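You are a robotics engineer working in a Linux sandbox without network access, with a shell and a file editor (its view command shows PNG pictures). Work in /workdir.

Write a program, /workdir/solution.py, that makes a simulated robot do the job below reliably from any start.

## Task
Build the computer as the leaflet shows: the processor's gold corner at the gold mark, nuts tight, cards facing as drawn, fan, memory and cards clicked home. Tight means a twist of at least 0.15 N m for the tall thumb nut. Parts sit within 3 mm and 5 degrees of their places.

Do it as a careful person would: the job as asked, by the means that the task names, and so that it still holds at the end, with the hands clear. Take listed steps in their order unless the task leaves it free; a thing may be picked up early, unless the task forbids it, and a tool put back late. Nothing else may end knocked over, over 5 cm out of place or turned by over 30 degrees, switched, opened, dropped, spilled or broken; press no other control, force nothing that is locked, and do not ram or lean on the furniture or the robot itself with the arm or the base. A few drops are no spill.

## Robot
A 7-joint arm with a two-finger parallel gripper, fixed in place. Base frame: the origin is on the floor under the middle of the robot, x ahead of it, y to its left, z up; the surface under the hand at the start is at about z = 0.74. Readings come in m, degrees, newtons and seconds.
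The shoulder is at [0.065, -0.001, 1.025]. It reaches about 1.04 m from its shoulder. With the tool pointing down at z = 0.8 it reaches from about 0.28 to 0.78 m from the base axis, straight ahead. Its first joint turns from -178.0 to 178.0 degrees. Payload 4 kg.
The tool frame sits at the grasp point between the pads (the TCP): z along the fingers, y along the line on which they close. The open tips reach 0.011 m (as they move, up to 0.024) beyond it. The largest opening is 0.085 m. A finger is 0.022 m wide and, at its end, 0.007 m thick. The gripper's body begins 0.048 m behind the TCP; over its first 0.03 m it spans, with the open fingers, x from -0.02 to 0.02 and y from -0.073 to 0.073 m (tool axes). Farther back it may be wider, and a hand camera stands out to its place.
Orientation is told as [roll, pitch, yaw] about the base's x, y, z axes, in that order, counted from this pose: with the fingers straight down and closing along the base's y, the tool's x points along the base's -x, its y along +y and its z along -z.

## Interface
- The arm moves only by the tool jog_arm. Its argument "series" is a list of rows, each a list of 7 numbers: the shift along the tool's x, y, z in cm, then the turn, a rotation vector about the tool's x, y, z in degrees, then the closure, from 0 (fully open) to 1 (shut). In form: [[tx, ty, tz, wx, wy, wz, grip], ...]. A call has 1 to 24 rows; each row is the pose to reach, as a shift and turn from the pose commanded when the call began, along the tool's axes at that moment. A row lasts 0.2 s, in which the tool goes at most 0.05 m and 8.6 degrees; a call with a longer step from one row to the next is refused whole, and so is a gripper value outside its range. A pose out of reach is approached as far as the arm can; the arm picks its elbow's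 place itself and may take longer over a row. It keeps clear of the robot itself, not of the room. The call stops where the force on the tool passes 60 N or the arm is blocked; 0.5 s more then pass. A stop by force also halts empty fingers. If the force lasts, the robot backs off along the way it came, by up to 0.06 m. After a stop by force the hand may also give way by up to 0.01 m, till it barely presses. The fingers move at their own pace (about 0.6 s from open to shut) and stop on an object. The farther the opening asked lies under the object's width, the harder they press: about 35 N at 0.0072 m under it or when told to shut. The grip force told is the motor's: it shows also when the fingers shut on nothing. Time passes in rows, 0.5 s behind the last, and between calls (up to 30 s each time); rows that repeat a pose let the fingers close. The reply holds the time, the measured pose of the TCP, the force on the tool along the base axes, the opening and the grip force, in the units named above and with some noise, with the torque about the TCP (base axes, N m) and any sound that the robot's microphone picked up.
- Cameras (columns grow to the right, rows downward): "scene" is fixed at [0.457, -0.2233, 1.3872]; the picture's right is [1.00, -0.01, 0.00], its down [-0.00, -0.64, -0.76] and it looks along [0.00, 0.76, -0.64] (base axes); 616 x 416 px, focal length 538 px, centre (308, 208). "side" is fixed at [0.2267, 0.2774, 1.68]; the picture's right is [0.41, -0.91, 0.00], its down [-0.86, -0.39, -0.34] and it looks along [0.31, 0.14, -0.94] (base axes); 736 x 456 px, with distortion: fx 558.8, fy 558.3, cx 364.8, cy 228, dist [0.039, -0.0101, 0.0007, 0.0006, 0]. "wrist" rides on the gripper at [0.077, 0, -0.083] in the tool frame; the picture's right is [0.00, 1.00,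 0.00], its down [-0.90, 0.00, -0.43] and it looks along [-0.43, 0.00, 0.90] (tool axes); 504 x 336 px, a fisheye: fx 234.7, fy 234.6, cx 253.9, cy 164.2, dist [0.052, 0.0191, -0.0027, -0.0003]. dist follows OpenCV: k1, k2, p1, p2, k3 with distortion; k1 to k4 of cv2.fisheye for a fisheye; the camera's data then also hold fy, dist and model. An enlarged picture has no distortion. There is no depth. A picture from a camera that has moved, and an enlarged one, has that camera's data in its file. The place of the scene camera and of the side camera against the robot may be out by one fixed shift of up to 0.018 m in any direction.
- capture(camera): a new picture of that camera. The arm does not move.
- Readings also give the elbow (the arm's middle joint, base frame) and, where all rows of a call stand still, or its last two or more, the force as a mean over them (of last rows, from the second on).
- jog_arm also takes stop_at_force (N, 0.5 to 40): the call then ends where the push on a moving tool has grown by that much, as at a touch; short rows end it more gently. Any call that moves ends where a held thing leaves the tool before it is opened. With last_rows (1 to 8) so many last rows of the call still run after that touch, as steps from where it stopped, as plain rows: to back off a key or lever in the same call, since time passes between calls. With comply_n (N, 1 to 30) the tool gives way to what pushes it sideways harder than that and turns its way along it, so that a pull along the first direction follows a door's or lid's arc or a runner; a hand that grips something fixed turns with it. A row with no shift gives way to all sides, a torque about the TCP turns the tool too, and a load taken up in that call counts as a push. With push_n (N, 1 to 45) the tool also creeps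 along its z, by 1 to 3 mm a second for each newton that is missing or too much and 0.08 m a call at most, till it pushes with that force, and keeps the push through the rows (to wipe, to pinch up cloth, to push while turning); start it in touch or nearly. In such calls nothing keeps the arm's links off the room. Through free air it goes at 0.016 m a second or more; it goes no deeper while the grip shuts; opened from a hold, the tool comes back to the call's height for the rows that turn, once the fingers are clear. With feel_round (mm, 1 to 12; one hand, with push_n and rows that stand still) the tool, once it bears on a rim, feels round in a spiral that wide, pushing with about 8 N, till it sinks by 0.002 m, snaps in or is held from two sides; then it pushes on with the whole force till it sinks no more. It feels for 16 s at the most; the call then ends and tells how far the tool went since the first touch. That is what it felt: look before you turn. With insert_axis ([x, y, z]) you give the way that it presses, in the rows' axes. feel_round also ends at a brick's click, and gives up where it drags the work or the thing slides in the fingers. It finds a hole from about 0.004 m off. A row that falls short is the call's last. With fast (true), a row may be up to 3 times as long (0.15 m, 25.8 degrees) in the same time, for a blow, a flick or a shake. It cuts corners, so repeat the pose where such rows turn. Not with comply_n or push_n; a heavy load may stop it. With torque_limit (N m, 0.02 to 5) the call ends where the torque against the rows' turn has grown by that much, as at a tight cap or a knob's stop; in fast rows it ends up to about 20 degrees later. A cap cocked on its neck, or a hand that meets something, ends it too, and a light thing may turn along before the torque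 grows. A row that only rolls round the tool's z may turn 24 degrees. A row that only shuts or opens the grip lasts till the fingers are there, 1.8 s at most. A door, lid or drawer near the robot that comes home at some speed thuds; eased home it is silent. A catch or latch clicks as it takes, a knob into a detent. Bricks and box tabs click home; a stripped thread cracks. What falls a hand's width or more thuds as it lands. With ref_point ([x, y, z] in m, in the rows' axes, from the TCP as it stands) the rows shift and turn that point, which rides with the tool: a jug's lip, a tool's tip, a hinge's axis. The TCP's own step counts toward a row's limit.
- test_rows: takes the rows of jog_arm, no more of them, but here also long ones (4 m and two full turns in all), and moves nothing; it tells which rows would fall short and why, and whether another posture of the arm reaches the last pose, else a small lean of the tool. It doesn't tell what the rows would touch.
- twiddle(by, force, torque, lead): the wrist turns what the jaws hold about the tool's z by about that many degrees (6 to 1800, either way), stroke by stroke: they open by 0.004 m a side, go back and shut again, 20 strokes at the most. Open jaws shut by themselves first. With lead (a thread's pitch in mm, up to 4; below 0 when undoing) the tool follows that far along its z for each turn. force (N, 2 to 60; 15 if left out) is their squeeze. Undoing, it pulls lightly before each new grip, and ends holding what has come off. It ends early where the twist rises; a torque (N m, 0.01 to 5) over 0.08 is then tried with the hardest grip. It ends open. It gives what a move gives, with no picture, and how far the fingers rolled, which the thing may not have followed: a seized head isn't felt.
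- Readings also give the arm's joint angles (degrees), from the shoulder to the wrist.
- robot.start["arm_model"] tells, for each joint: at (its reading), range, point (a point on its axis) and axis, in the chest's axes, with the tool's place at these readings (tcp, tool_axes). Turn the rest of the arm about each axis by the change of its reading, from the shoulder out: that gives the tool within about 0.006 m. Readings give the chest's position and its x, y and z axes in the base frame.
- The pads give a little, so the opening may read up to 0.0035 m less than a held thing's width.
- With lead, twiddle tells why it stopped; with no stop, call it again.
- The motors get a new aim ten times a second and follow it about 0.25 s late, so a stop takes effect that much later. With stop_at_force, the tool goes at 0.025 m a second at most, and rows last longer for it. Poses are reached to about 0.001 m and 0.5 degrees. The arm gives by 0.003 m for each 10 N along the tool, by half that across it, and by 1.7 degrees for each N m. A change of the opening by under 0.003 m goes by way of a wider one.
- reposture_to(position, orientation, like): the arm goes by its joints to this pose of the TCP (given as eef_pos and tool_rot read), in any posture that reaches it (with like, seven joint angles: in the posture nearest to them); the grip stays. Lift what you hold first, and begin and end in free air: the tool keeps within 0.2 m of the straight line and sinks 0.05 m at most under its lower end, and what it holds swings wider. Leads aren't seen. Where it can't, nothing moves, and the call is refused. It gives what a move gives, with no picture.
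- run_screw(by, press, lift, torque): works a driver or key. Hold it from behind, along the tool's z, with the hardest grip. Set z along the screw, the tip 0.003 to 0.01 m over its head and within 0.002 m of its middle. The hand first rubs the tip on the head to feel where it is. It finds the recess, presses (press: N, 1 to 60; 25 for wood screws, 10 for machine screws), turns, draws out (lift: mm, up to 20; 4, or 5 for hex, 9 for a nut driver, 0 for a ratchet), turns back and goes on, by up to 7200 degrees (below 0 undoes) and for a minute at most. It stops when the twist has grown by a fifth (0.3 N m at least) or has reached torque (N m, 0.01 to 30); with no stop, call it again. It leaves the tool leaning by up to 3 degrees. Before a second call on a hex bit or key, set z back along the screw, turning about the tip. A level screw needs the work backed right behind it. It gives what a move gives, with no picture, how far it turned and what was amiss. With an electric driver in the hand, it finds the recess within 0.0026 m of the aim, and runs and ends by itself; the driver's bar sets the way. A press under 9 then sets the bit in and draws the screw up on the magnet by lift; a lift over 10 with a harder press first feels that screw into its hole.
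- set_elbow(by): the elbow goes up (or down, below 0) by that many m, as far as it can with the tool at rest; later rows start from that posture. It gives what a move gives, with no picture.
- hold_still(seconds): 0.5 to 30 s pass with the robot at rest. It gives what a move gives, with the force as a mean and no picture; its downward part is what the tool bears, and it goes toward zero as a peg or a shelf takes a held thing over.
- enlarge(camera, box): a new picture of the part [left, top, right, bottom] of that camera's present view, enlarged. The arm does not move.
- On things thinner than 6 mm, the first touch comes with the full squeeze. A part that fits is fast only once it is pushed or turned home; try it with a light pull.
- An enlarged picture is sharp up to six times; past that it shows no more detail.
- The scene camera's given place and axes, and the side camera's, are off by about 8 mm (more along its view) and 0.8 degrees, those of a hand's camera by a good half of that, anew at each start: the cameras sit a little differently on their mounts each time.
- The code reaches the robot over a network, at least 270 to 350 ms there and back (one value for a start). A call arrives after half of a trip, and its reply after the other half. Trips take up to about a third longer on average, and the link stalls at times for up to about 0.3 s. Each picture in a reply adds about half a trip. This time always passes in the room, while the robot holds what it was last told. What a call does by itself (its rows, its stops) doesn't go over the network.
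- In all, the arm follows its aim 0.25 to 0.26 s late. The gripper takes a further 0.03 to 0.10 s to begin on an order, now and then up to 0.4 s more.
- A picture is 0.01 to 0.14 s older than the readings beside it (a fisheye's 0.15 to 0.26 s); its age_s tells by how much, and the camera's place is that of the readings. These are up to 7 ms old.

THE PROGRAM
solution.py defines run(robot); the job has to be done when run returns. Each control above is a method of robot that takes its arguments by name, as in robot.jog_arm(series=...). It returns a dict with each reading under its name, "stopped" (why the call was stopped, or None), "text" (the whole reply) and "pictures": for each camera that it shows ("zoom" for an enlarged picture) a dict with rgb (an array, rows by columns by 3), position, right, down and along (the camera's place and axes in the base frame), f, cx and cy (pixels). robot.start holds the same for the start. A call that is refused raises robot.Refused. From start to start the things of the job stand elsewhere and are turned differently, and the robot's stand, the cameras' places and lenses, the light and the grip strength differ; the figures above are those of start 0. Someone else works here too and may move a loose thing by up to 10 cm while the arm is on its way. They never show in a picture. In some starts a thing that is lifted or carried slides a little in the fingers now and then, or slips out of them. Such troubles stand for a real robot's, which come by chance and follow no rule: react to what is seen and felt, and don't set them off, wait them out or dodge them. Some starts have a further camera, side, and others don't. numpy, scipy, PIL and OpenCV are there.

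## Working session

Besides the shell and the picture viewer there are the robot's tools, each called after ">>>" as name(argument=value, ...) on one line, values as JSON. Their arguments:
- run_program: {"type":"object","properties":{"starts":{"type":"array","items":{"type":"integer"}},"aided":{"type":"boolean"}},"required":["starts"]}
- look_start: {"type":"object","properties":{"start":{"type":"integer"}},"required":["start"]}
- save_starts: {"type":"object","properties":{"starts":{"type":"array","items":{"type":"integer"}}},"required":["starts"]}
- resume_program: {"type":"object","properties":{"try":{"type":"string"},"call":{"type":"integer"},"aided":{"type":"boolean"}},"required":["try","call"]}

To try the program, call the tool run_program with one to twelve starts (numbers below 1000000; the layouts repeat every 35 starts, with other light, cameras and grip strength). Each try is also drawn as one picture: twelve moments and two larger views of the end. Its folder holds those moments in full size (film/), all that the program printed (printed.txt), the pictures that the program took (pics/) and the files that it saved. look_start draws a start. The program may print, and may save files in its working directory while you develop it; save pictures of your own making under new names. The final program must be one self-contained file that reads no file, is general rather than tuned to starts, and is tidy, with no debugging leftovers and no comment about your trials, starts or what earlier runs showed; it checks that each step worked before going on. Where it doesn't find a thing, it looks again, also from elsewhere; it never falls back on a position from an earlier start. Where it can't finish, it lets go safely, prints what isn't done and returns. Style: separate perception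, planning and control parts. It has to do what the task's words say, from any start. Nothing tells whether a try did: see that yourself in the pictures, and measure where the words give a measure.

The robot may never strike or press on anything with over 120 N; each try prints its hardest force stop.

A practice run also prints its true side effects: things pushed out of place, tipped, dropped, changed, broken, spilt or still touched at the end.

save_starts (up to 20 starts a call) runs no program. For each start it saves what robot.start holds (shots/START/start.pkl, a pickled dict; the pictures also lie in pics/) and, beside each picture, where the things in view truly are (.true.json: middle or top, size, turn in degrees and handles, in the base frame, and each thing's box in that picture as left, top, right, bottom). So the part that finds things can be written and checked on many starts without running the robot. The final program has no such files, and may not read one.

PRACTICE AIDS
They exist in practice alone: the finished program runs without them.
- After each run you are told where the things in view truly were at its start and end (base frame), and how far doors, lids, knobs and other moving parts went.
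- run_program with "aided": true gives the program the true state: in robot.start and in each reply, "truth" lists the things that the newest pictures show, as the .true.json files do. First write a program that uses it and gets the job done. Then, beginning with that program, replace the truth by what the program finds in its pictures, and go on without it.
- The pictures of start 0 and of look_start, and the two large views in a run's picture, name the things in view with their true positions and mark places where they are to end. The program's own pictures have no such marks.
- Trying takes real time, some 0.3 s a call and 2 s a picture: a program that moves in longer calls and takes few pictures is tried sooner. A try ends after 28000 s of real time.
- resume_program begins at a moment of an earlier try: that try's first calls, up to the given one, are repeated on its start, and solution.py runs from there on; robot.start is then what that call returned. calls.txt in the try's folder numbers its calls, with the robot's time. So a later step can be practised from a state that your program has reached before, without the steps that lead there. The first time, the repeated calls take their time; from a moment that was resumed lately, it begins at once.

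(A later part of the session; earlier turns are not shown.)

>>> run_program(starts=[218,219,220,221,222,223,224,225,226,227,228,229], aided=false)

```text
start 218: the program ran to its end; ended at 2502 s after 832 calls; force stops 0; side effects: none; picture: runs/040_start218/film.png
truly, at the start (base frame, m): main board middle [0.52, 0.371, 0.769], turned -45.0 degrees; processor middle [0.36, 0.318, 0.764], turned -41.0 degrees; heat sink middle [0.283, 0.417, 0.766], turned -48.0 degrees; tall thumb nut middle [0.322, 0.506, 0.772], turned -45.0 degrees; tall thumb nut middle [0.404, 0.533, 0.772], turned 174.0 degrees; tall thumb nut middle [0.414, 0.618, 0.772], turned -4.0 degrees; tall thumb nut middle [0.459, 0.579, 0.772], turned -39.0 degrees; orange fan middle [0.422, 0.253, 0.758], turned -40.0 degrees; memory module middle [0.668, 0.315, 0.767], turned -45.0 degrees; memory module middle [0.694, 0.289, 0.767], turned -45.0 degrees; memory module middle [0.72, 0.263, 0.767], turned -45.0 degrees; memory module middle [0.747, 0.236, 0.767], turned -45.0 degrees; red graphics card middle [0.638, 0.213, 0.78], turned -45.0 degrees; blue flash drive middle [0.569, 0.11, 0.773], turned -45.0 degrees; yellow sound card middle [0.59, 0.177, 0.774], turned -45.0 degrees; purple radio card middle [0.508, 0.168, 0.77], turned -45.0 degrees
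truly, at the end (base frame, m): main board middle [0.519, 0.371, 0.769], turned -45.0 degrees; processor middle [0.542, 0.393, 0.774], turned -45.0 degrees; heat sink middle [0.542, 0.394, 0.793], turned -44.0 degrees; tall thumb nut middle [0.542, 0.343, 0.802], turned -74.0 degrees; tall thumb nut middle [0.491, 0.394, 0.802], turned 146.0 degrees; tall thumb nut middle [0.541, 0.445, 0.802], turned -33.0 degrees; tall thumb nut middle [0.593, 0.394, 0.802], turned -65.0 degrees; orange fan middle [0.542, 0.394, 0.812], turned -45.0 degrees; memory module middle [0.495, 0.441, 0.786], turned -44.0 degrees; memory module middle [0.478, 0.458, 0.786], turned -45.0 degrees; memory module middle [0.589, 0.348, 0.786], turned -45.0 degrees; memory module middle [0.606, 0.331, 0.786], turned -44.0 degrees; red graphics card middle [0.465, 0.364, 0.798], turned -45.0 degrees; blue flash drive middle [0.54, 0.298, 0.792], turned -43.0 degrees; yellow sound card middle [0.431, 0.353, 0.792], turned -45.0 degrees; purple radio card middle [0.515, 0.272, 0.788], turned -45.0 degrees
Setback with the heat sink: the part slipped out of the fingers.
Setback with the blue flash drive: the part slipped out of the fingers.
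Setback with the blue flash drive: the fingers have no room at the blue flash drive.
Setback with the blue flash drive: the part slipped out of the fingers.
Setback with the yellow sound card: the yellow sound card does not go into its place.
The computer is built.

start 219: the program ran to its end; ended at 1902 s after 554 calls; force stops 0; side effects: none; picture: runs/040_start219/film.png
truly, at the start (base frame, m): main board middle [0.484, 0.336, 0.769], turned -45.0 degrees; processor middle [0.325, 0.283, 0.764], turned -41.0 degrees; heat sink middle [0.206, 0.496, 0.762], turned -138.0 degrees; tall thumb nut middle [0.286, 0.47, 0.772], turned -45.0 degrees; tall thumb nut middle [0.329, 0.428, 0.772], turned -45.0 degrees; tall thumb nut middle [0.322, 0.562, 0.772], turned 1.0 degrees; tall thumb nut middle [0.368, 0.467, 0.772], turned -45.0 degrees; orange fan middle [0.387, 0.217, 0.758], turned -40.0 degrees; memory module middle [0.633, 0.279, 0.767], turned -45.0 degrees; memory module middle [0.659, 0.253, 0.767], turned -45.0 degrees; memory module middle [0.685, 0.227, 0.767], turned -45.0 degrees; memory module middle [0.711, 0.201, 0.767], turned -45.0 degrees; red graphics card middle [0.603, 0.177, 0.78], turned -45.0 degrees; blue flash drive middle [0.534, 0.074, 0.773], turned -45.0 degrees; yellow sound card middle [0.554, 0.141, 0.774], turned -45.0 degrees; purple radio card middle [0.472, 0.133, 0.77], turned -45.0 degrees
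truly, at the end (base frame, m): main board middle [0.484, 0.337, 0.769], turned -45.0 degrees; processor middle [0.506, 0.359, 0.774], turned -46.0 degrees; heat sink middle [0.507, 0.36, 0.793], turned 135.0 degrees; tall thumb nut middle [0.507, 0.308, 0.802], turned -73.0 degrees; tall thumb nut middle [0.558, 0.359, 0.802], turned -69.0 degrees; tall thumb nut middle [0.507, 0.41, 0.802], turned -27.0 degrees; tall thumb nut middle [0.456, 0.359, 0.802], turned -70.0 degrees; orange fan middle [0.507, 0.36, 0.812], turned -45.0 degrees; memory module middle [0.46, 0.406, 0.786], turned -45.0 degrees; memory module middle [0.443, 0.423, 0.785], turned -45.0 degrees; memory module middle [0.554, 0.313, 0.786], turned -45.0 degrees; memory module middle [0.57, 0.295, 0.787], turned -45.0 degrees; red graphics card middle [0.429, 0.33, 0.798], turned -45.0 degrees; blue flash drive middle [0.504, 0.263, 0.791], turned -45.0 degrees; yellow sound card middle [0.396, 0.319, 0.792], turned -45.0 degrees; purple radio card middle [0.479, 0.237, 0.788], turned -45.0 degrees
The computer is built.

start 220: the program ran to its end; ended at 3087 s after 1018 calls; force stops 0; side effects: none; picture: runs/040_start220/film.png
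truly, at the start (base frame, m): main board middle [0.441, 0.355, 0.769], turned -43.0 degrees; processor middle [0.284, 0.297, 0.764], turned -39.0 degrees; heat sink middle [0.202, 0.393, 0.766], turned -46.0 degrees; tall thumb nut middle [0.238, 0.482, 0.772], turned -43.0 degrees; tall thumb nut middle [0.282, 0.442, 0.772], turned -43.0 degrees; tall thumb nut middle [0.306, 0.561, 0.772], turned 70.0 degrees; tall thumb nut middle [0.344, 0.505, 0.772], turned -8.0 degrees; orange fan middle [0.348, 0.233, 0.758], turned -38.0 degrees; memory module middle [0.591, 0.305, 0.767], turned -43.0 degrees; memory module middle [0.618, 0.279, 0.767], turned -43.0 degrees; memory module middle [0.645, 0.254, 0.767], turned -43.0 degrees; memory module middle [0.673, 0.229, 0.767], turned -43.0 degrees; red graphics card middle [0.565, 0.201, 0.78], turned -43.0 degrees; blue flash drive middle [0.5, 0.096, 0.773], turned -43.0 degrees; yellow sound card middle [0.518, 0.164, 0.774], turned -43.0 degrees; purple radio card middle [0.436, 0.152, 0.77], turned -43.0 degrees
truly, at the end (base frame, m): main board middle [0.441, 0.355, 0.769], turned -43.0 degrees; processor middle [0.463, 0.379, 0.774], turned -43.0 degrees; heat sink middle [0.464, 0.379, 0.793], turned -43.0 degrees; tall thumb nut middle [0.465, 0.328, 0.802], turned -58.0 degrees; tall thumb nut middle [0.514, 0.381, 0.802], turned -70.0 degrees; tall thumb nut middle [0.461, 0.43, 0.802], turned 52.0 degrees; tall thumb nut middle [0.412, 0.377, 0.802], turned -39.0 degrees; orange fan middle [0.464, 0.379, 0.812], turned -43.0 degrees; memory module middle [0.415, 0.424, 0.786], turned -42.0 degrees; memory module middle [0.397, 0.44, 0.786], turned -43.0 degrees; memory module middle [0.512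, 0.334, 0.786], turned -43.0 degrees; memory module middle [0.529, 0.318, 0.786], turned -43.0 degrees; red graphics card middle [0.387, 0.347, 0.798], turned -43.0 degrees; blue flash drive middle [0.5, 0.096, 0.773], turned -43.0 degrees; yellow sound card middle [0.499, 0.144, 0.757], turned -43.0 degrees; purple radio card middle [0.436, 0.152, 0.77], turned -43.0 degrees
Setback with the heat sink: the heat sink has moved.
Setback with the thumb nut: the part slipped out of the fingers.
Setback with the red graphics card: the part slipped out of the fingers.
Setback with the red graphics card: the fingers have no room at the red graphics card.
Setback with the red graphics card: the part slipped out of the fingers.
Setback with the red graphics card: the part slipped out of the fingers.
Not done: red graphics card, blue flash drive, yellow sound card, purple radio card

start 221: the program ran to its end; ended at 2375 s after 765 calls; force stops 0; side effects: none; picture: runs/040_start221/film.png
truly, at the start (base frame, m): main board middle [0.52, 0.301, 0.769], turned -45.0 degrees; processor middle [0.361, 0.248, 0.764], turned -41.0 degrees; heat sink middle [0.283, 0.347, 0.766], turned -48.0 degrees; tall thumb nut middle [0.267, 0.523, 0.761], turned 16.0 degrees; tall thumb nut middle [0.396, 0.41, 0.772], turned 78.0 degrees; tall thumb nut middle [0.36, 0.474, 0.772], turned -45.0 degrees; tall thumb nut middle [0.431, 0.497, 0.772], turned 105.0 degrees; orange fan middle [0.422, 0.182, 0.758], turned -40.0 degrees; memory module middle [0.668, 0.244, 0.767], turned -45.0 degrees; memory module middle [0.694, 0.218, 0.767], turned -45.0 degrees; memory module middle [0.72, 0.192, 0.767], turned -45.0 degrees; memory module middle [0.747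, 0.166, 0.767], turned -45.0 degrees; red graphics card middle [0.638, 0.142, 0.78], turned -45.0 degrees; blue flash drive middle [0.569, 0.039, 0.773], turned -45.0 degrees; yellow sound card middle [0.59, 0.106, 0.774], turned -45.0 degrees; purple radio card middle [0.508, 0.098, 0.77], turned -45.0 degrees
truly, at the end (base frame, m): main board middle [0.519, 0.301, 0.769], turned -45.0 degrees; processor middle [0.542, 0.323, 0.774], turned -45.0 degrees; heat sink middle [0.542, 0.323, 0.793], turned -45.0 degrees; tall thumb nut middle [0.542, 0.374, 0.802], turned -127.0 degrees; tall thumb nut middle [0.491, 0.323, 0.802], turned 50.0 degrees; tall thumb nut middle [0.542, 0.272, 0.802], turned -76.0 degrees; tall thumb nut middle [0.593, 0.323, 0.802], turned 76.0 degrees; orange fan middle [0.542, 0.323, 0.812], turned -45.0 degrees; memory module middle [0.496, 0.37, 0.786], turned -45.0 degrees; memory module middle [0.479, 0.387, 0.786], turned 135.0 degrees; memory module middle [0.589, 0.277, 0.786], turned -46.0 degrees; memory module middle [0.606, 0.26, 0.786], turned -45.0 degrees; red graphics card middle [0.464, 0.294, 0.798], turned -45.0 degrees; blue flash drive middle [0.539, 0.227, 0.791], turned -45.0 degrees; yellow sound card middle [0.431, 0.283, 0.792], turned -45.0 degrees; purple radio card middle [0.514, 0.202, 0.788], turned -45.0 degrees
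Setback with the memory module: the fingers met something beside the memory module.
The computer is built.

start 222: the program ran to its end; ended at 1997 s after 570 calls; force stops 0; side effects: none; picture: runs/040_start222/film.png
truly, at the start (base frame, m): main board middle [0.449, 0.371, 0.769], turned -45.0 degrees; processor middle [0.29, 0.318, 0.764], turned -41.0 degrees; heat sink middle [0.212, 0.417, 0.766], turned -48.0 degrees; tall thumb nut middle [0.261, 0.492, 0.772], turned 128.0 degrees; tall thumb nut middle [0.293, 0.463, 0.772], turned -45.0 degrees; tall thumb nut middle [0.253, 0.554, 0.772], turned -15.0 degrees; tall thumb nut middle [0.356, 0.523, 0.772], turned -124.0 degrees; orange fan middle [0.351, 0.253, 0.758], turned -40.0 degrees; memory module middle [0.597, 0.315, 0.767], turned -45.0 degrees; memory module middle [0.624, 0.289, 0.767], turned -45.0 degrees; memory module middle [0.65, 0.263, 0.767], turned -45.0 degrees; memory module middle [0.676, 0.236, 0.767], turned -45.0 degrees; red graphics card middle [0.567, 0.213, 0.78], turned -45.0 degrees; blue flash drive middle [0.498, 0.11, 0.773], turned -45.0 degrees; yellow sound card middle [0.519, 0.177, 0.774], turned -45.0 degrees; purple radio card middle [0.437, 0.168, 0.77], turned -45.0 degrees
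truly, at the end (base frame, m): main board middle [0.45, 0.371, 0.769], turned -45.0 degrees; processor middle [0.473, 0.394, 0.774], turned -45.0 degrees; heat sink middle [0.473, 0.393, 0.793], turned -45.0 degrees; tall thumb nut middle [0.472, 0.343, 0.802], turned 102.0 degrees; tall thumb nut middle [0.523, 0.394, 0.802], turned -67.0 degrees; tall thumb nut middle [0.472, 0.445, 0.802], turned -39.0 degrees; tall thumb nut middle [0.421, 0.394, 0.802], turned -154.0 degrees; orange fan middle [0.473, 0.393, 0.812], turned -45.0 degrees; memory module middle [0.426, 0.441, 0.785], turned -45.0 degrees; memory module middle [0.409, 0.458, 0.785], turned -45.0 degrees; memory module middle [0.519, 0.347, 0.785], turned -45.0 degrees; memory module middle [0.536, 0.33, 0.785], turned -45.0 degrees; red graphics card middle [0.395, 0.365, 0.798], turned -45.0 degrees; blue flash drive middle [0.469, 0.297, 0.791], turned -45.0 degrees; yellow sound card middle [0.361, 0.354, 0.792], turned -45.0 degrees; purple radio card middle [0.443, 0.272, 0.788], turned -45.0 degrees
The computer is built.

start 223: the program ran to its end; ended at 1887 s after 542 calls; force stops 0; side effects: none; picture: runs/040_start223/film.png
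truly, at the start (base frame, m): main board middle [0.434, 0.421, 0.769], turned -44.0 degrees; processor middle [0.275, 0.366, 0.764], turned -40.0 degrees; heat sink middle [0.196, 0.464, 0.766], turned -47.0 degrees; tall thumb nut middle [0.217, 0.59, 0.772], turned 139.0 degrees; tall thumb nut middle [0.301, 0.509, 0.772], turned -167.0 degrees; tall thumb nut middle [0.285, 0.621, 0.772], turned -160.0 degrees; tall thumb nut middle [0.331, 0.59, 0.772], turned 63.0 degrees; orange fan middle [0.337, 0.301, 0.758], turned -39.0 degrees; memory module middle [0.583, 0.366, 0.767], turned -44.0 degrees; memory module middle [0.609, 0.34, 0.767], turned -44.0 degrees; memory module middle [0.636, 0.314, 0.767], turned -44.0 degrees; memory module middle [0.662, 0.288, 0.767], turned -44.0 degrees; red graphics card middle [0.554, 0.263, 0.78], turned -44.0 degrees; blue flash drive middle [0.486, 0.16, 0.773], turned -44.0 degrees; yellow sound card middle [0.506, 0.227, 0.774], turned -44.0 degrees; purple radio card middle [0.424, 0.218, 0.77], turned -44.0 degrees
truly, at the end (base frame, m): main board middle [0.434, 0.42, 0.769], turned -45.0 degrees; processor middle [0.456, 0.443, 0.774], turned -45.0 degrees; heat sink middle [0.457, 0.443, 0.793], turned -45.0 degrees; tall thumb nut middle [0.456, 0.494, 0.802], turned 106.0 degrees; tall thumb nut middle [0.405, 0.443, 0.802], turned 166.0 degrees; tall thumb nut middle [0.457, 0.392, 0.802], turned 168.0 degrees; tall thumb nut middle [0.507, 0.443, 0.802], turned 32.0 degrees; orange fan middle [0.457, 0.443, 0.812], turned -45.0 degrees; memory module middle [0.41, 0.49, 0.786], turned -44.0 degrees; memory module middle [0.393, 0.507, 0.786], turned -45.0 degrees; memory module middle [0.504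, 0.397, 0.786], turned -45.0 degrees; memory module middle [0.521, 0.38, 0.786], turned -44.0 degrees; red graphics card middle [0.379, 0.413, 0.798], turned -44.0 degrees; blue flash drive middle [0.454, 0.346, 0.791], turned -44.0 degrees; yellow sound card middle [0.345, 0.402, 0.792], turned -45.0 degrees; purple radio card middle [0.429, 0.321, 0.788], turned -45.0 degrees
The computer is built.

start 224: the program ran to its end; ended at 3127 s after 1047 calls; force stops 0; side effects: none; picture: runs/040_start224/film.png
truly, at the start (base frame, m): main board middle [0.471, 0.388, 0.769], turned -46.0 degrees; processor middle [0.311, 0.336, 0.764], turned -42.0 degrees; heat sink middle [0.218, 0.601, 0.762], turned -96.0 degrees; tall thumb nut middle [0.274, 0.524, 0.772], turned -46.0 degrees; tall thumb nut middle [0.316, 0.481, 0.772], turned -46.0 degrees; tall thumb nut middle [0.319, 0.627, 0.772], turned -34.0 degrees; tall thumb nut middle [0.409, 0.604, 0.772], turned -120.0 degrees; orange fan middle [0.372, 0.27, 0.758], turned -41.0 degrees; memory module middle [0.619, 0.33, 0.767], turned -46.0 degrees; memory module middle [0.645, 0.303, 0.767], turned -46.0 degrees; memory module middle [0.671, 0.277, 0.767], turned -46.0 degrees; memory module middle [0.696, 0.251, 0.767], turned -46.0 degrees; red graphics card middle [0.588, 0.228, 0.78], turned -46.0 degrees; blue flash drive middle [0.518, 0.126, 0.773], turned -46.0 degrees; yellow sound card middle [0.539, 0.193, 0.774], turned -46.0 degrees; purple radio card middle [0.457, 0.185, 0.77], turned -46.0 degrees
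truly, at the end (base frame, m): main board middle [0.471, 0.388, 0.769], turned -46.0 degrees; processor middle [0.494, 0.409, 0.774], turned -46.0 degrees; heat sink middle [0.494, 0.411, 0.793], turned -46.0 degrees; tall thumb nut middle [0.493, 0.359, 0.802], turned -75.0 degrees; tall thumb nut middle [0.443, 0.411, 0.802], turned -79.0 degrees; tall thumb nut middle [0.495, 0.461, 0.802], turned -59.0 degrees; tall thumb nut middle [0.545, 0.409, 0.802], turned -151.0 degrees; orange fan middle [0.494, 0.411, 0.812], turned -46.0 degrees; memory module middle [0.448, 0.458, 0.786], turned -45.0 degrees; memory module middle [0.432, 0.475, 0.786], turned -46.0 degrees; memory module middle [0.54, 0.363, 0.786], turned -46.0 degrees; memory module middle [0.557, 0.346, 0.786], turned -46.0 degrees; red graphics card middle [0.416, 0.381, 0.798], turned -46.0 degrees; blue flash drive middle [0.49, 0.314, 0.791], turned -46.0 degrees; yellow sound card middle [0.383, 0.371, 0.792], turned -46.0 degrees; purple radio card middle [0.465, 0.289, 0.788], turned -46.0 degrees
Setback with the red graphics card: the part slipped out of the fingers.
Setback with the red graphics card: the fingers have no room at the red graphics card.
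Setback with the red graphics card: the part slipped out of the fingers.
The computer is built.

start 225: the program ran to its end; ended at 1443 s after 484 calls; force stops 0; side effects: none; picture: runs/040_start225/film.png
truly, at the start (base frame, m): main board middle [0.52, 0.371, 0.769], turned -45.0 degrees; processor middle [0.36, 0.318, 0.764], turned -41.0 degrees; heat sink middle [0.283, 0.417, 0.766], turned -48.0 degrees; tall thumb nut middle [0.322, 0.506, 0.772], turned -45.0 degrees; tall thumb nut middle [0.384, 0.494, 0.772], turned 39.0 degrees; tall thumb nut middle [0.453, 0.589, 0.772], turned 14.0 degrees; tall thumb nut middle [0.435, 0.481, 0.772], turned -141.0 degrees; orange fan middle [0.422, 0.253, 0.758], turned -40.0 degrees; memory module middle [0.668, 0.315, 0.767], turned -45.0 degrees; memory module middle [0.694, 0.289, 0.767], turned -45.0 degrees; memory module middle [0.72, 0.263, 0.767], turned -45.0 degrees; memory module middle [0.747, 0.236, 0.767], turned -45.0 degrees; red graphics card middle [0.638, 0.213, 0.78], turned -45.0 degrees; blue flash drive middle [0.569, 0.11, 0.773], turned -45.0 degrees; yellow sound card middle [0.59, 0.177, 0.774], turned -45.0 degrees; purple radio card middle [0.508, 0.168, 0.77], turned -45.0 degrees
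truly, at the end (base frame, m): main board middle [0.52, 0.371, 0.769], turned -45.0 degrees; processor middle [0.543, 0.394, 0.774], turned -45.0 degrees; heat sink middle [0.543, 0.394, 0.793], turned -45.0 degrees; tall thumb nut middle [0.322, 0.506, 0.772], turned -45.0 degrees; tall thumb nut middle [0.412, 0.505, 0.76], turned 34.0 degrees; tall thumb nut middle [0.453, 0.589, 0.772], turned 14.0 degrees; tall thumb nut middle [0.491, 0.394, 0.802], turned -173.0 degrees; orange fan middle [0.422, 0.253, 0.758], turned -40.0 degrees; memory module middle [0.668, 0.315, 0.767], turned -45.0 degrees; memory module middle [0.694, 0.289, 0.767], turned -45.0 degrees; memory module middle [0.721, 0.263, 0.767], turned -45.0 degrees; memory module middle [0.747, 0.237, 0.767], turned -45.0 degrees; red graphics card middle [0.638, 0.213, 0.78], turned -45.0 degrees; blue flash drive middle [0.569, 0.11, 0.773], turned -45.0 degrees; yellow sound card middle [0.59, 0.177, 0.774], turned -45.0 degrees; purple radio card middle [0.508, 0.169, 0.77], turned -45.0 degrees
Setback with the thumb nut: the part slipped out of the fingers.
Setback with the thumb nut: the fingers have no room at the thumb nut.
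Setback with the thumb nut: the fingers have no room at the thumb nut.
Setback with the thumb nut: the fingers have no room at the thumb nut.
Setback with the thumb nut: the fingers have no room at the thumb nut.
Setback with the thumb nut: the fingers have no room at the thumb nut.
Setback with the thumb nut: the fingers have no room at the thumb nut.
Setback with the thumb nut: the fingers have no room at the thumb nut.
Setback with the thumb nut: the fingers have no room at the thumb nut.
Not done: thumb nut, thumb nut, thumb nut, fan, memory module, memory module, memory module, memory module, red graphics card, blue flash drive, yellow sound card, purple radio card

start 226: the program ran to its end; ended at 2121 s after 651 calls; force stops 0; side effects: none; picture: runs/040_start226/film.png
truly, at the start (base frame, m): main board middle [0.413, 0.407, 0.769], turned -45.0 degrees; processor middle [0.254, 0.354, 0.764], turned -41.0 degrees; heat sink middle [0.215, 0.655, 0.762], turned 95.0 degrees; tall thumb nut middle [0.235, 0.537, 0.772], turned 172.0 degrees; tall thumb nut middle [0.258, 0.499, 0.772], turned -45.0 degrees; tall thumb nut middle [0.3, 0.609, 0.772], turned -112.0 degrees; tall thumb nut middle [0.383, 0.567, 0.772], turned 7.0 degrees; orange fan middle [0.316, 0.288, 0.758], turned -40.0 degrees; memory module middle [0.562, 0.35, 0.767], turned -45.0 degrees; memory module middle [0.588, 0.324, 0.767], turned -45.0 degrees; memory module middle [0.614, 0.298, 0.767], turned -45.0 degrees; memory module middle [0.641, 0.272, 0.767], turned -45.0 degrees; red graphics card middle [0.532, 0.248, 0.78], turned -45.0 degrees; blue flash drive middle [0.463, 0.145, 0.773], turned -45.0 degrees; yellow sound card middle [0.484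, 0.212, 0.774], turned -45.0 degrees; purple radio card middle [0.402, 0.204, 0.77], turned -45.0 degrees
truly, at the end (base frame, m): main board middle [0.413, 0.407, 0.769], turned -45.0 degrees; processor middle [0.436, 0.429, 0.774], turned -45.0 degrees; heat sink middle [0.436, 0.43, 0.793], turned 135.0 degrees; tall thumb nut middle [0.436, 0.378, 0.802], turned 144.0 degrees; tall thumb nut middle [0.487, 0.429, 0.802], turned -70.0 degrees; tall thumb nut middle [0.436, 0.48, 0.802], turned -141.0 degrees; tall thumb nut middle [0.385, 0.429, 0.802], turned -113.0 degrees; orange fan middle [0.436, 0.43, 0.812], turned -45.0 degrees; memory module middle [0.389, 0.476, 0.786], turned -45.0 degrees; memory module middle [0.372, 0.493, 0.786], turned -45.0 degrees; memory module middle [0.483, 0.383, 0.786], turned -45.0 degrees; memory module middle [0.5, 0.366, 0.786], turned -45.0 degrees; red graphics card middle [0.358, 0.4, 0.798], turned -44.0 degrees; blue flash drive middle [0.433, 0.333, 0.791], turned -45.0 degrees; yellow sound card middle [0.325, 0.389, 0.792], turned -45.0 degrees; purple radio card middle [0.408, 0.308, 0.788], turned -45.0 degrees
Setback with the thumb nut: the thumb nut has moved.
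The computer is built.

start 227: the program ran to its end; ended at 1927 s after 574 calls; force stops 0; side effects: none; picture: runs/040_start227/film.png
truly, at the start (base frame, m): main board middle [0.451, 0.365, 0.769], turned -46.0 degrees; processor middle [0.291, 0.313, 0.764], turned -42.0 degrees; heat sink middle [0.215, 0.413, 0.766], turned -49.0 degrees; tall thumb nut middle [0.269, 0.531, 0.772], turned 108.0 degrees; tall thumb nut middle [0.296, 0.458, 0.772], turned -46.0 degrees; tall thumb nut middle [0.322, 0.573, 0.772], turned 163.0 degrees; tall thumb nut middle [0.372, 0.487, 0.772], turned 88.0 degrees; orange fan middle [0.352, 0.247, 0.758], turned -41.0 degrees; memory module middle [0.599, 0.307, 0.767], turned -46.0 degrees; memory module middle [0.625, 0.28, 0.767], turned -46.0 degrees; memory module middle [0.651, 0.254, 0.767], turned -46.0 degrees; memory module middle [0.676, 0.227, 0.767], turned -46.0 degrees; red graphics card middle [0.568, 0.205, 0.78], turned -46.0 degrees; blue flash drive middle [0.498, 0.103, 0.773], turned -46.0 degrees; yellow sound card middle [0.519, 0.17, 0.774], turned -46.0 degrees; purple radio card middle [0.437, 0.162, 0.77], turned -46.0 degrees
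truly, at the end (base frame, m): main board middle [0.451, 0.365, 0.769], turned -45.0 degrees; processor middle [0.473, 0.388, 0.774], turned -45.0 degrees; heat sink middle [0.474, 0.387, 0.793], turned -45.0 degrees; tall thumb nut middle [0.474, 0.439, 0.802], turned 79.0 degrees; tall thumb nut middle [0.525, 0.387, 0.802], turned -68.0 degrees; tall thumb nut middle [0.473, 0.337, 0.802], turned 136.0 degrees; tall thumb nut middle [0.423, 0.388, 0.802], turned 59.0 degrees; orange fan middle [0.474, 0.387, 0.812], turned -45.0 degrees; memory module middle [0.428, 0.435, 0.785], turned -46.0 degrees; memory module middle [0.411, 0.452, 0.785], turned -46.0 degrees; memory module middle [0.52, 0.341, 0.786], turned -46.0 degrees; memory module middle [0.537, 0.324, 0.786], turned -45.0 degrees; red graphics card middle [0.396, 0.359, 0.798], turned -45.0 degrees; blue flash drive middle [0.47, 0.292, 0.791], turned -45.0 degrees; yellow sound card middle [0.362, 0.348, 0.792], turned -45.0 degrees; purple radio card middle [0.445, 0.266, 0.788], turned -45.0 degrees
The computer is built.

start 228: the program ran to its end; ended at 1909 s after 545 calls; force stops 0; side effects: none; picture: runs/040_start228/film.png
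truly, at the start (base frame, m): main board middle [0.343, 0.407, 0.769], turned -45.0 degrees; processor middle [0.184, 0.354, 0.764], turned -41.0 degrees; heat sink middle [0.044, 0.56, 0.762], turned 33.0 degrees; tall thumb nut middle [0.145, 0.541, 0.772], turned -45.0 degrees; tall thumb nut middle [0.215, 0.489, 0.772], turned 92.0 degrees; tall thumb nut middle [0.239, 0.622, 0.772], turned -17.0 degrees; tall thumb nut middle [0.273, 0.591, 0.772], turned -135.0 degrees; orange fan middle [0.245, 0.288, 0.758], turned -40.0 degrees; memory module middle [0.491, 0.35, 0.767], turned -45.0 degrees; memory module middle [0.517, 0.324, 0.767], turned -45.0 degrees; memory module middle [0.544, 0.298, 0.767], turned -45.0 degrees; memory module middle [0.57, 0.272, 0.767], turned -45.0 degrees; red graphics card middle [0.461, 0.248, 0.78], turned -45.0 degrees; blue flash drive middle [0.392, 0.145, 0.773], turned -45.0 degrees; yellow sound card middle [0.413, 0.212, 0.774], turned -45.0 degrees; purple radio card middle [0.331, 0.204, 0.77], turned -45.0 degrees
truly, at the end (base frame, m): main board middle [0.343, 0.407, 0.769], turned -45.0 degrees; processor middle [0.366, 0.43, 0.774], turned -45.0 degrees; heat sink middle [0.366, 0.43, 0.793], turned -45.0 degrees; tall thumb nut middle [0.366, 0.378, 0.802], turned -72.0 degrees; tall thumb nut middle [0.315, 0.429, 0.802], turned 65.0 degrees; tall thumb nut middle [0.366, 0.48, 0.802], turned -45.0 degrees; tall thumb nut middle [0.417, 0.429, 0.802], turned -158.0 degrees; orange fan middle [0.366, 0.43, 0.812], turned -45.0 degrees; memory module middle [0.319, 0.476, 0.786], turned -45.0 degrees; memory module middle [0.302, 0.493, 0.786], turned -45.0 degrees; memory module middle [0.412,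 0.383, 0.786], turned -45.0 degrees; memory module middle [0.429, 0.366, 0.786], turned -45.0 degrees; red graphics card middle [0.288, 0.4, 0.798], turned -45.0 degrees; blue flash drive middle [0.363, 0.333, 0.791], turned -45.0 degrees; yellow sound card middle [0.254, 0.389, 0.792], turned -45.0 degrees; purple radio card middle [0.337, 0.308, 0.788], turned -45.0 degrees
The computer is built.

start 229: the program ran to its end; ended at 2181 s after 661 calls; force stops 0; side effects: none; picture: runs/040_start229/film.png
truly, at the start (base frame, m): main board middle [0.416, 0.391, 0.769], turned -46.0 degrees; processor middle [0.256, 0.34, 0.764], turned -42.0 degrees; heat sink middle [0.124, 0.546, 0.762], turned -150.0 degrees; tall thumb nut middle [0.22, 0.528, 0.772], turned -46.0 degrees; tall thumb nut middle [0.313, 0.483, 0.772], turned -12.0 degrees; tall thumb nut middle [0.262, 0.603, 0.772], turned 103.0 degrees; tall thumb nut middle [0.307, 0.577, 0.772], turned 63.0 degrees; orange fan middle [0.317, 0.273, 0.758], turned -41.0 degrees; memory module middle [0.564, 0.332, 0.767], turned -46.0 degrees; memory module middle [0.59, 0.305, 0.767], turned -46.0 degrees; memory module middle [0.616, 0.279, 0.767], turned -46.0 degrees; memory module middle [0.641, 0.252, 0.767], turned -46.0 degrees; red graphics card middle [0.532, 0.23, 0.78], turned -46.0 degrees; blue flash drive middle [0.462, 0.128, 0.773], turned -46.0 degrees; yellow sound card middle [0.484, 0.195, 0.774], turned -46.0 degrees; purple radio card middle [0.401, 0.188, 0.77], turned -46.0 degrees
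truly, at the end (base frame, m): main board middle [0.416, 0.391, 0.769], turned -46.0 degrees; processor middle [0.438, 0.413, 0.774], turned -46.0 degrees; heat sink middle [0.439, 0.414, 0.793], turned 134.0 degrees; tall thumb nut middle [0.438, 0.362, 0.802], turned -73.0 degrees; tall thumb nut middle [0.388, 0.413, 0.802], turned -36.0 degrees; tall thumb nut middle [0.44, 0.464, 0.802], turned 77.0 degrees; tall thumb nut middle [0.49, 0.412, 0.802], turned 40.0 degrees; orange fan middle [0.439, 0.414, 0.812], turned -46.0 degrees; memory module middle [0.393, 0.46, 0.786], turned -45.0 degrees; memory module middle [0.376, 0.478, 0.785], turned -45.0 degrees; memory module middle [0.485, 0.366, 0.786], turned -46.0 degrees; memory module middle [0.502, 0.349, 0.785], turned -46.0 degrees; red graphics card middle [0.361, 0.385, 0.798], turned -46.0 degrees; blue flash drive middle [0.435, 0.317, 0.791], turned -46.0 degrees; yellow sound card middle [0.327, 0.374, 0.792], turned -45.0 degrees; purple radio card middle [0.41, 0.291, 0.788], turned -46.0 degrees
Setback with the processor: the part slipped out of the fingers.
The computer is built.
```

View /workdir/runs/040_start225/film.png

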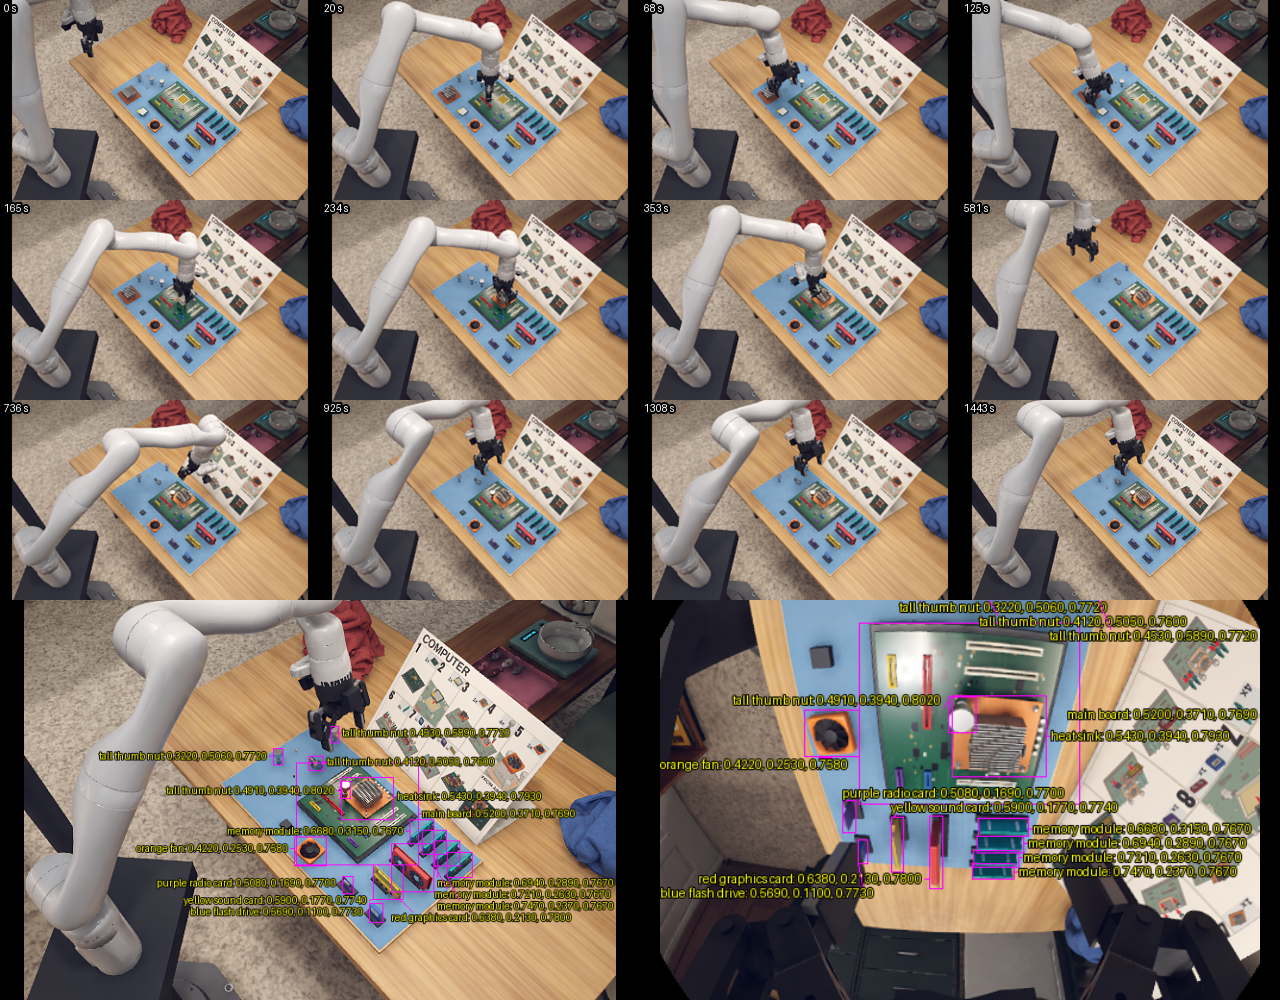

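View /workdir/runs/040_start220/film.png

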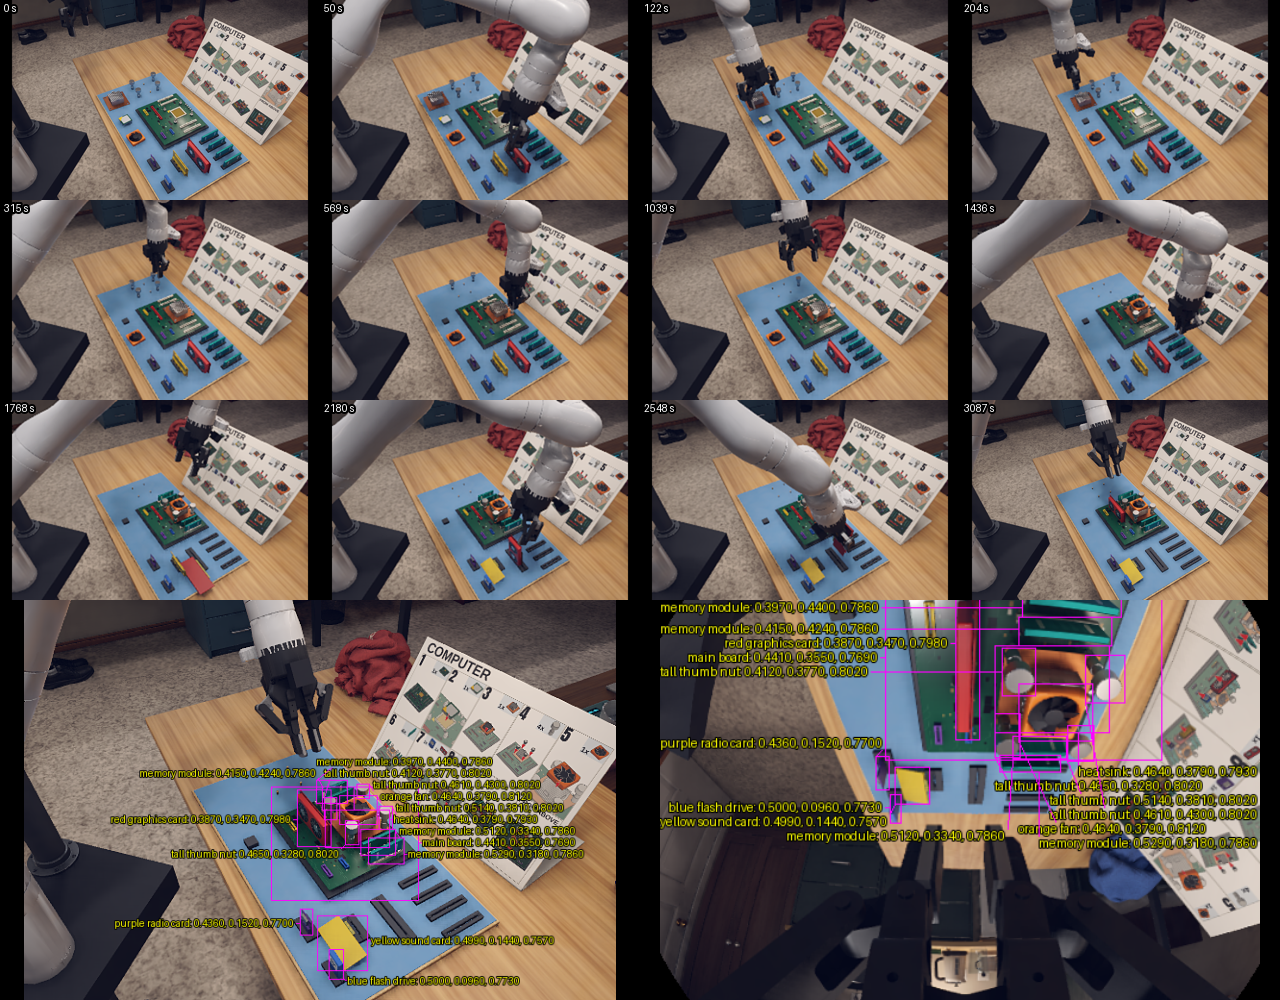

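```bash
cd /workdir; cat src/e2_grips.py; ls runs/040_start220 runs/040_start225; ls runs/040_start225/pics | wc -l
```

```text
from e1_plan import *
from d2_parts import RANDOM
#>>

@dataclass(eq=False)
class Pinch:
    """Two opposite faces by which the fingers can take a part."""
    origin: np.ndarray  # the point between the pads, in the part's frame; y is the closing line
    width: float
    face: np.ndarray  # points of the faces, in that frame
    bite: float  # how far the tips go beyond the point
    spare: float  # how much wider the fingers come
    firm: bool  # whether the part can be fitted like this

    @property
    def opening(self):
        return min(self.width + self.spare, WIDEST)

    def stance(self, lean, side):
        """The tool's pose in the part's frame."""
        return (self.origin @ turn('y', lean) @ turn('z', side) @ FLIP
                @ shift(z=self.bite - tip_depth(self.width)))

    def grasp(self, stances):
        """The area of a face that the pad covers in each stance."""
        face = apply(np.linalg.inv(stances) @ self.origin, self.face)
        return ((abs(face[..., 0]) < 9.3) & (abs(tip_depth(self.width) - 19 - face[..., 2]) < 17.3)).sum(-1) * .5


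def pinches(point, width, across, along, bite, spare, turns=(0,), firm=True, tipped=0):
    face = lattice((across[0], 0, along[0]), (across[1], 0, along[1]), .5 ** .5)
    return [Pinch(shift(*point) @ turn('z', angle) @ turn('x', tipped), width, face, bite, spare, firm)
            for angle in turns]


def by_the_ends(kind, thickness):
    length, half = kind.shape.size[0], (kind.height - 5) / 2
    return pinches((0, 0, -half), length, (-thickness / 2, thickness / 2), (-half, half), 9, 9, (90,), False)


def by_top_and_contacts(kind):
    half = np.ptp(kind.contacts.corners[:, 0]) / 2
    point = kind.foot + [0, 0, kind.height / 2]
    return pinches(point, kind.height, (-half, half), (-.8, .8), 9, 10, firm=False, tipped=90)


PINCHES = {
    PROCESSOR: pinches((0, 0, -2.5), 37.5, (-18, 18), (-3.6, 2.5), 2, 14, (0, 90)),
    SINK: pinches((0, 0, 15), 54.9, (-12, 12), (-15, 9), 10, 17, (0, 90)),
    NUT: (pinches((0, 0, -5.9), 22.2, (-3, 3), (-5.9, 5.9), 7, 13, range(0, 180, 30))
          + pinches((0, 0, -35), 12.2, (-2, 2), (-7, 7), 5, 7, (0, 90), False)),
    FAN: pinches((0, 0, -5.5), 50.1, (-22, 22), (-8, 4), 5.5, 13, (0, 90)),
    MEMORY: pinches((0, 0, -10), 6, (-33, 33), (-15, 9), 10, 7) + by_the_ends(MEMORY, 5),
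    BLUE: pinches((0, 0, -13), 8.1, (-13, 13), (-24, 12), 13, 8) + by_the_ends(BLUE, 7),
    RED: pinches((-6, -5.35, -15), 12.5, (-38, 54), (-35, 11), 15, 8) + by_top_and_contacts(RED),
    PURPLE: (pinches((0, -2, -12), 5.7, (-8, 8), (-20, 9), 12, 7) + by_the_ends(PURPLE, 1.6)
             + pinches((0, -2.8, -24.7), 26, (-2, 2), (-7, 7), 6, 9, (90,), False)),
    YELLOW: (pinches((-12, -2, -12), 5.7, (-13, 45), (-9.7, 9.6), 11, 7) + by_the_ends(YELLOW, 1.6)
             + by_top_and_contacts(YELLOW) + pinches((0, -3.8, -33), 69, (-3, 3), (-6, 6), 6, 9, (90,), False))}
YIELDS = lattice((-30, 0, -14), (30, 0, 0), 1)  # ways to take less of the part, in the tool's frame
YIELDS = YIELDS[np.isin(abs(YIELDS[:, 0]), (0, 2, 4, 6, 9, 12, 17, 23, 30))]


@dataclass(frozen=True)
class Fit:
    """How a part goes into a place. Heights count from where it ends."""
    hover: float  # it is eased in from here
    caught: float = -np.inf  # it is in if it comes to rest below this
    rim: float = np.inf  # or this much lower than nearby
    funnel: float = -np.inf  # below this, a light push may guide it in
    push: float = 0.  # or if this force clicks it home
    thumb: float = 0.  # once it is let go, the finger tips may click it home with this force

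    @property
    def clicks(self):
        return bool(self.push or self.thumb)


# Memory may take more force than the grip passes on; the fan's clips are pried open by a grip that pushes.
IN_THE_OPEN, IN_HOLDER = Fit(10, np.inf), Fit(9, 1.6, 3, 4.5)
SEATINGS = {PROCESSOR: Fit(8, 1.5, 1.6), SINK: Fit(15, 3, 6), NUT: Fit(13, 6.2, 1.6), FAN: Fit(10, 2.8, 1.5, thumb=20),
            MEMORY: Fit(11, push=33, thumb=42), **dict.fromkeys((BLUE, RED, PURPLE, YELLOW), Fit(11, push=28))}


@dataclass(eq=False)
class Place:
    """Where a part may be put."""
    pose: np.ndarray
    fit: Fit
    cost: float = 0.
    is_seat: bool = False


@dataclass(eq=False)
class Transfer:
    """How a part is taken, and where it goes."""
    part: Part
    pinch: Pinch
    held: np.ndarray  # the part's pose in the tool's frame
    goal: Place

    @property
    def release(self):
        return self.pinch.opening if self.goal.fit is IN_THE_OPEN else min(self.pinch.width + 6, WIDEST)


class Bench:
    """Where the mat, the board, the parts and their stands are."""

    def __init__(self, board):
        self.mat, self.board, self.parts, self.stands = board, board, [], []

    @property
    def level(self):
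        return self.mat[2, 3]

    @property
    def ceiling(self):
        """A height that is over everything."""
        return max([self.level + 90] + [apply(part.pose, part.shape.corners)[:, 2].max() + 12 for part in self.parts])

    def on_mat(self, point):
        return apply(inv(self.mat), point)[:2]

    def floors(self):
        return [Thing(MAT, self.mat), Thing(BOARD, self.board)]

    def fixtures(self):
        return [Thing(SOCKETS, self.board), Thing(FITTINGS, self.board),
                *(Thing(stand.kind.stand, stand.pose) for stand in self.stands)]

    def ground(self):
        """All that a part may lie on."""
        return Relief(self.mat, self.floors() + self.fixtures() + self.parts)

    def relief(self, but=None):
        """All that the hand has to keep clear of."""
        return Relief(self.mat, [*self.floors(), *self.fixtures(), Thing(LEAFLET, self.mat @ BEHIND_MAT),
                                 *(part for part in self.parts if part is not but)])

    def on_stand(self, part):
        foot = apply(part.pose, part.kind.foot)[2] - self.level
        return part.kind.stand is not None and tilt_of(part.pose) < 1 and abs(foot - part.kind.perch) < .5

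    def add(self, part):
        """Notes where the part is, and with it its stand."""
        self.parts.append(part)
        if self.on_stand(part):
            self.stands = [stand for stand in self.stands if stand.kind is not part.kind
                           or norm(stand.middle - part.middle) > 12] + [replace(part)]

    def occupant(self, kind, seat):
        """The part of this kind that was put into this seat of the board, if there is one."""
        return next((part for part in self.parts if part.seated and part.kind is kind
                     and norm((part.pose - self.board @ seat)[:3, 3]) < 5), None)

    def shift_board(self, board):
        for part in self.parts:
            if part.seated:
                part.pose = board @ inv(self.board) @ part.pose
        self.board = board


class Planner:
    """Finds how the hand can bring a part into its seat, if need be by way of other places."""

    def __init__(self, reach, bench, part, variety=0.):
        self.reach, self.bench, self.part, self.variety = reach, bench, part, variety
        self.relief = bench.relief(but=part)

    def seats(self, seat):
        kind = self.part.kind
        places = [Place(seat @ turn('z', angle), SEATINGS[kind], is_seat=True)
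                  for angle in range(0, 360, int(kind.symmetry or 30))]
        for place in places:
            off = gap(place.pose, self.part.pose)
            place.cost = norm(off[3:]) / (1 if norm(off[:2]) < 5 else 20)
        return places

    def in_holders(self, end, turned, length):
        """Places where the card, turned like this, stands with an end of this length in a free holder."""
        places = [Place(stand.pose @ shift(*stand.kind.foot) @ turn('z', yaw) @ turned @ shift(*-np.array(end)),
                        IN_HOLDER, 15 * (np.ptp(stand.kind.contacts.corners[:, 0]) < length + 3))
                  for stand in self.bench.stands for yaw in (0, 180)
                  if stand.kind.contacts and np.ptp(stand.kind.contacts.corners[:, 0]) >= length]
        skin = self.part.shape.skin
        over = skin[apply(turned, skin - end)[:, 2] > 6]
        return [place for place in places if self.relief.room(place.pose[None], over, 2)[0] > 0]

    def on_spots(self, spots, tipped, step):
        """Places where the part, tipped like this, rests on the mat, a step of yaw apart."""
        shape = self.part.shape
        poses = turn('z', np.arange(0, 360, step)) @ tipped @ shift(*-shape.middle)
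        poses = [raised(pose, -apply(pose, shape.corners)[:, 2].min()) for pose in poses]
        poses = [shift(*spot) @ pose for spot in spots for pose in poses]
        return [Place(pose, IN_THE_OPEN) for pose in poses if self.relief.room(pose[None], shape.skin, 3)[0] > -3]

    def stages(self, seat, spots):
        """The places for the part in groups, each group a move farther from the seat."""
        kind = self.part.kind
        as_it_lies = self.on_spots(spots, frame(axes=self.part.pose[:3, :3]), 30)
        if not kind.contacts:
            on_side = self.on_spots(spots, turn('y', 80 if kind is NUT else 90), 45)
            return [self.seats(seat), self.on_spots(spots, np.eye(4), 30), on_side, as_it_lies]
        half, height = kind.shape.size[0] / 2, kind.height - 5
        on_end = [place for side in (-1, 1) if kind in (RED, YELLOW)
                  for place in self.in_holders((side * half, 0, -height / 2), turn('y', 90 * side), height)]
        flat = [place for tilt in (90, -90) for place in self.on_spots(spots, turn('x', tilt), 45)]
        return [self.seats(seat), self.in_holders(kind.foot, np.eye(4), np.ptp(kind.contacts.corners[:, 0])),
                on_end, flat, as_it_lies]

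    def first_move(self, stages, part=None):
        """The transfer to the earliest stage that can be reached and from where the way leads on, or None."""
        part = part or self.part
        for k, places in enumerate(stages):
            for transfer in islice(self.transfers(part, places), 16):
                if k == 0 or self.first_move(stages[:k], replace(part, pose=transfer.goal.pose)):
                    return transfer
        return None

    def can_work_at(self, tool, slack=0.):
        """Whether the arm gets to the pose and can rise from it; slack is a lean that would do no harm."""
        return all(self.reach.allows(shift(*(-5.4 * slack * self.reach.outward(tool[:3, 3]))) @ raised(tool, height))
                   for height in (0, 35))

    @staticmethod
    def strain(tools):
        """How awkward each pose of the tool is; infinite if it leans too far or the fingers close uphill."""
        lean, uphill = np.degrees(np.arccos(np.clip(-tools[..., 2, 2], -1, 1))), abs(tools[..., 2, 1])
        return np.where((lean > 76) | (uphill > .5), np.inf, lean / 2 + lean ** 2 / 70 + 60 * uphill)

    @staticmethod
    def room(relief, tool, opening, margin):
        """The room under the hand for each of the YIELDS."""
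        cloud = hand_shape(round(opening)).skin
        points = apply(inv(relief.mat) @ tool, cloud)
        return relief.room(tool @ frame(YIELDS), cloud[points[:, 2] - relief.at(points, 36) < 13], margin)

    def crowding(self, tool, opening):
        """For each of the YIELDS, what it costs that the hand comes near other things; infinite if it meets them."""
        near = [self.room(self.relief, tool, opening, margin) < .3 for margin in (1, 3, 5)]
        return np.where(near[0], np.inf, 9. * near[1] + 5. * near[2])

    def transfers(self, part, places):
        """The easiest way to each of the places that the part can be brought to, the easiest first."""
        if not places:
            return
        seating, least_area = places[0].is_seat, 40 if places[0].fit.push else 4
        leans = range(-180, 180, 5) if not seating else (0,) if part.kind is NUT else range(-35, 36, 5)
        grips = [(pinch, pinch.stance(lean, side)) for pinch in PINCHES[part.kind] if pinch.firm or not seating
                 for lean in leans for side in (0, 180)]
        stances = np.array([stance for _, stance in grips])
        costs = (self.strain(part.pose @ stances) + self.variety * RANDOM.random(len(grips))
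                 + np.array([self.strain(place.pose @ stances) + place.cost for place in places]))
        with_part = Relief(self.bench.mat, [part], self.relief.heights)

        @cache
        def taking(i):
            pinch, stance = grips[i]
            tool = part.pose @ stance
            if not self.can_work_at(tool, slack=2 * (part is self.part)):
                return np.inf
            area, whole = pinch.grasp(stance @ frame(YIELDS)), pinch.grasp(pinch.stance(0, 0)[None])[0]
            cost = np.where(area < least_area, np.inf, 100 * (1 - np.sqrt(np.minimum(area / whole, 1))))
            cost += 1.5 * abs(YIELDS[:, 0]) - .5 * YIELDS[:, 2] + .03 * abs(self.reach.roll(tool))
            cost += 0 if self.can_work_at(tool) else 40
            cost[self.room(with_part, tool, pinch.opening, 1) < .3] = np.inf
            return cost + np.maximum(self.crowding(tool, pinch.opening), self.crowding(tool, pinch.width))

        def settled(bound):
            """The ways found so far that no grip costing at least the bound could better."""
            return [best.pop(k)[1] for k in sorted(best, key=lambda k: best[k][0]) if best[k][0] <= bound]

        best, least = {}, np.full(len(places), np.inf)
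        for k, i in zip(*np.unravel_index(np.argsort(costs, axis=None)[:np.isfinite(costs).sum()], costs.shape)):
            yield from settled(costs[k, i])
            (pinch, stance), tool = grips[i], places[k].pose @ grips[i][1]
            if costs[k, i] + np.min(taking(i)) >= least[k] or not self.can_work_at(tool, slack=2):
                continue
            transfer = Transfer(part, pinch, None, places[k])
            cost = costs[k, i] + taking(i) + .03 * abs(self.reach.roll(tool))
            cost += self.crowding(raised(tool, 2.5 if seating else -1.5), transfer.release)
            if cost.min() < least[k]:
                least[k] = cost.min()
                best[k] = least[k], replace(transfer, held=inv(stance @ shift(*YIELDS[cost.argmin()])))
        yield from settled(np.inf)

    def shove(self):
        """Where the shut fingers begin and end a push that brings the part more into the open, or None."""
        part, relief, hand = self.part, self.relief, hand_shape(0).skin
        alone, steps, options = Relief(self.bench.mat, [part]), np.arange(0, 41, 4), []
        for heading in yaw_of(self.bench.board) + np.arange(0, 360, 15):
            way = turn('z', heading)[:3, 0]
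            slides = frame(steps[:, None] * way)
            room = relief.room(slides @ part.pose, part.shape.skin, 0)
            slides = slides[np.logical_and.accumulate(room > min(room[0], 0) - 2.5)]
            there = apply(inv(relief.mat) @ slides[-1] @ part.pose, part.shape.skin)
            if len(slides) < 4 or relief.at(there.mean(0)) < min(0, relief.at(self.bench.on_mat(part.middle))):
                continue
            behind = part.middle + (((apply(part.pose, part.shape.skin) - part.middle) @ way).min() - 14) * way
            for yaw in heading + np.arange(0, 360, 90):
                stroke = np.r_[slides, slides[-1:] @ shift(*4 * way)] @ tool_pose(behind, yaw)
                stroke = raised(stroke, 1.5 - relief.room(stroke, hand, 2).min())
                bite = -alone.room(stroke[:4], hand, 0).min()
                if bite > 2 and all(map(self.can_work_at, stroke[[0, -1]])):
                    cost = relief.at(there, 15).mean() - len(slides) / 2 - min(bite, 6)
                    options.append((cost + self.variety * RANDOM.random() / 3, stroke[0], stroke[-1]))
        return min(options, key=lambda option: option[0])[1:] if options else None
runs/040_start220:
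calls.txt
film
film.png
pics
printed.txt
solution.py

runs/040_start225:
calls.txt
film
film.png
pics
printed.txt
solution.py
386
```

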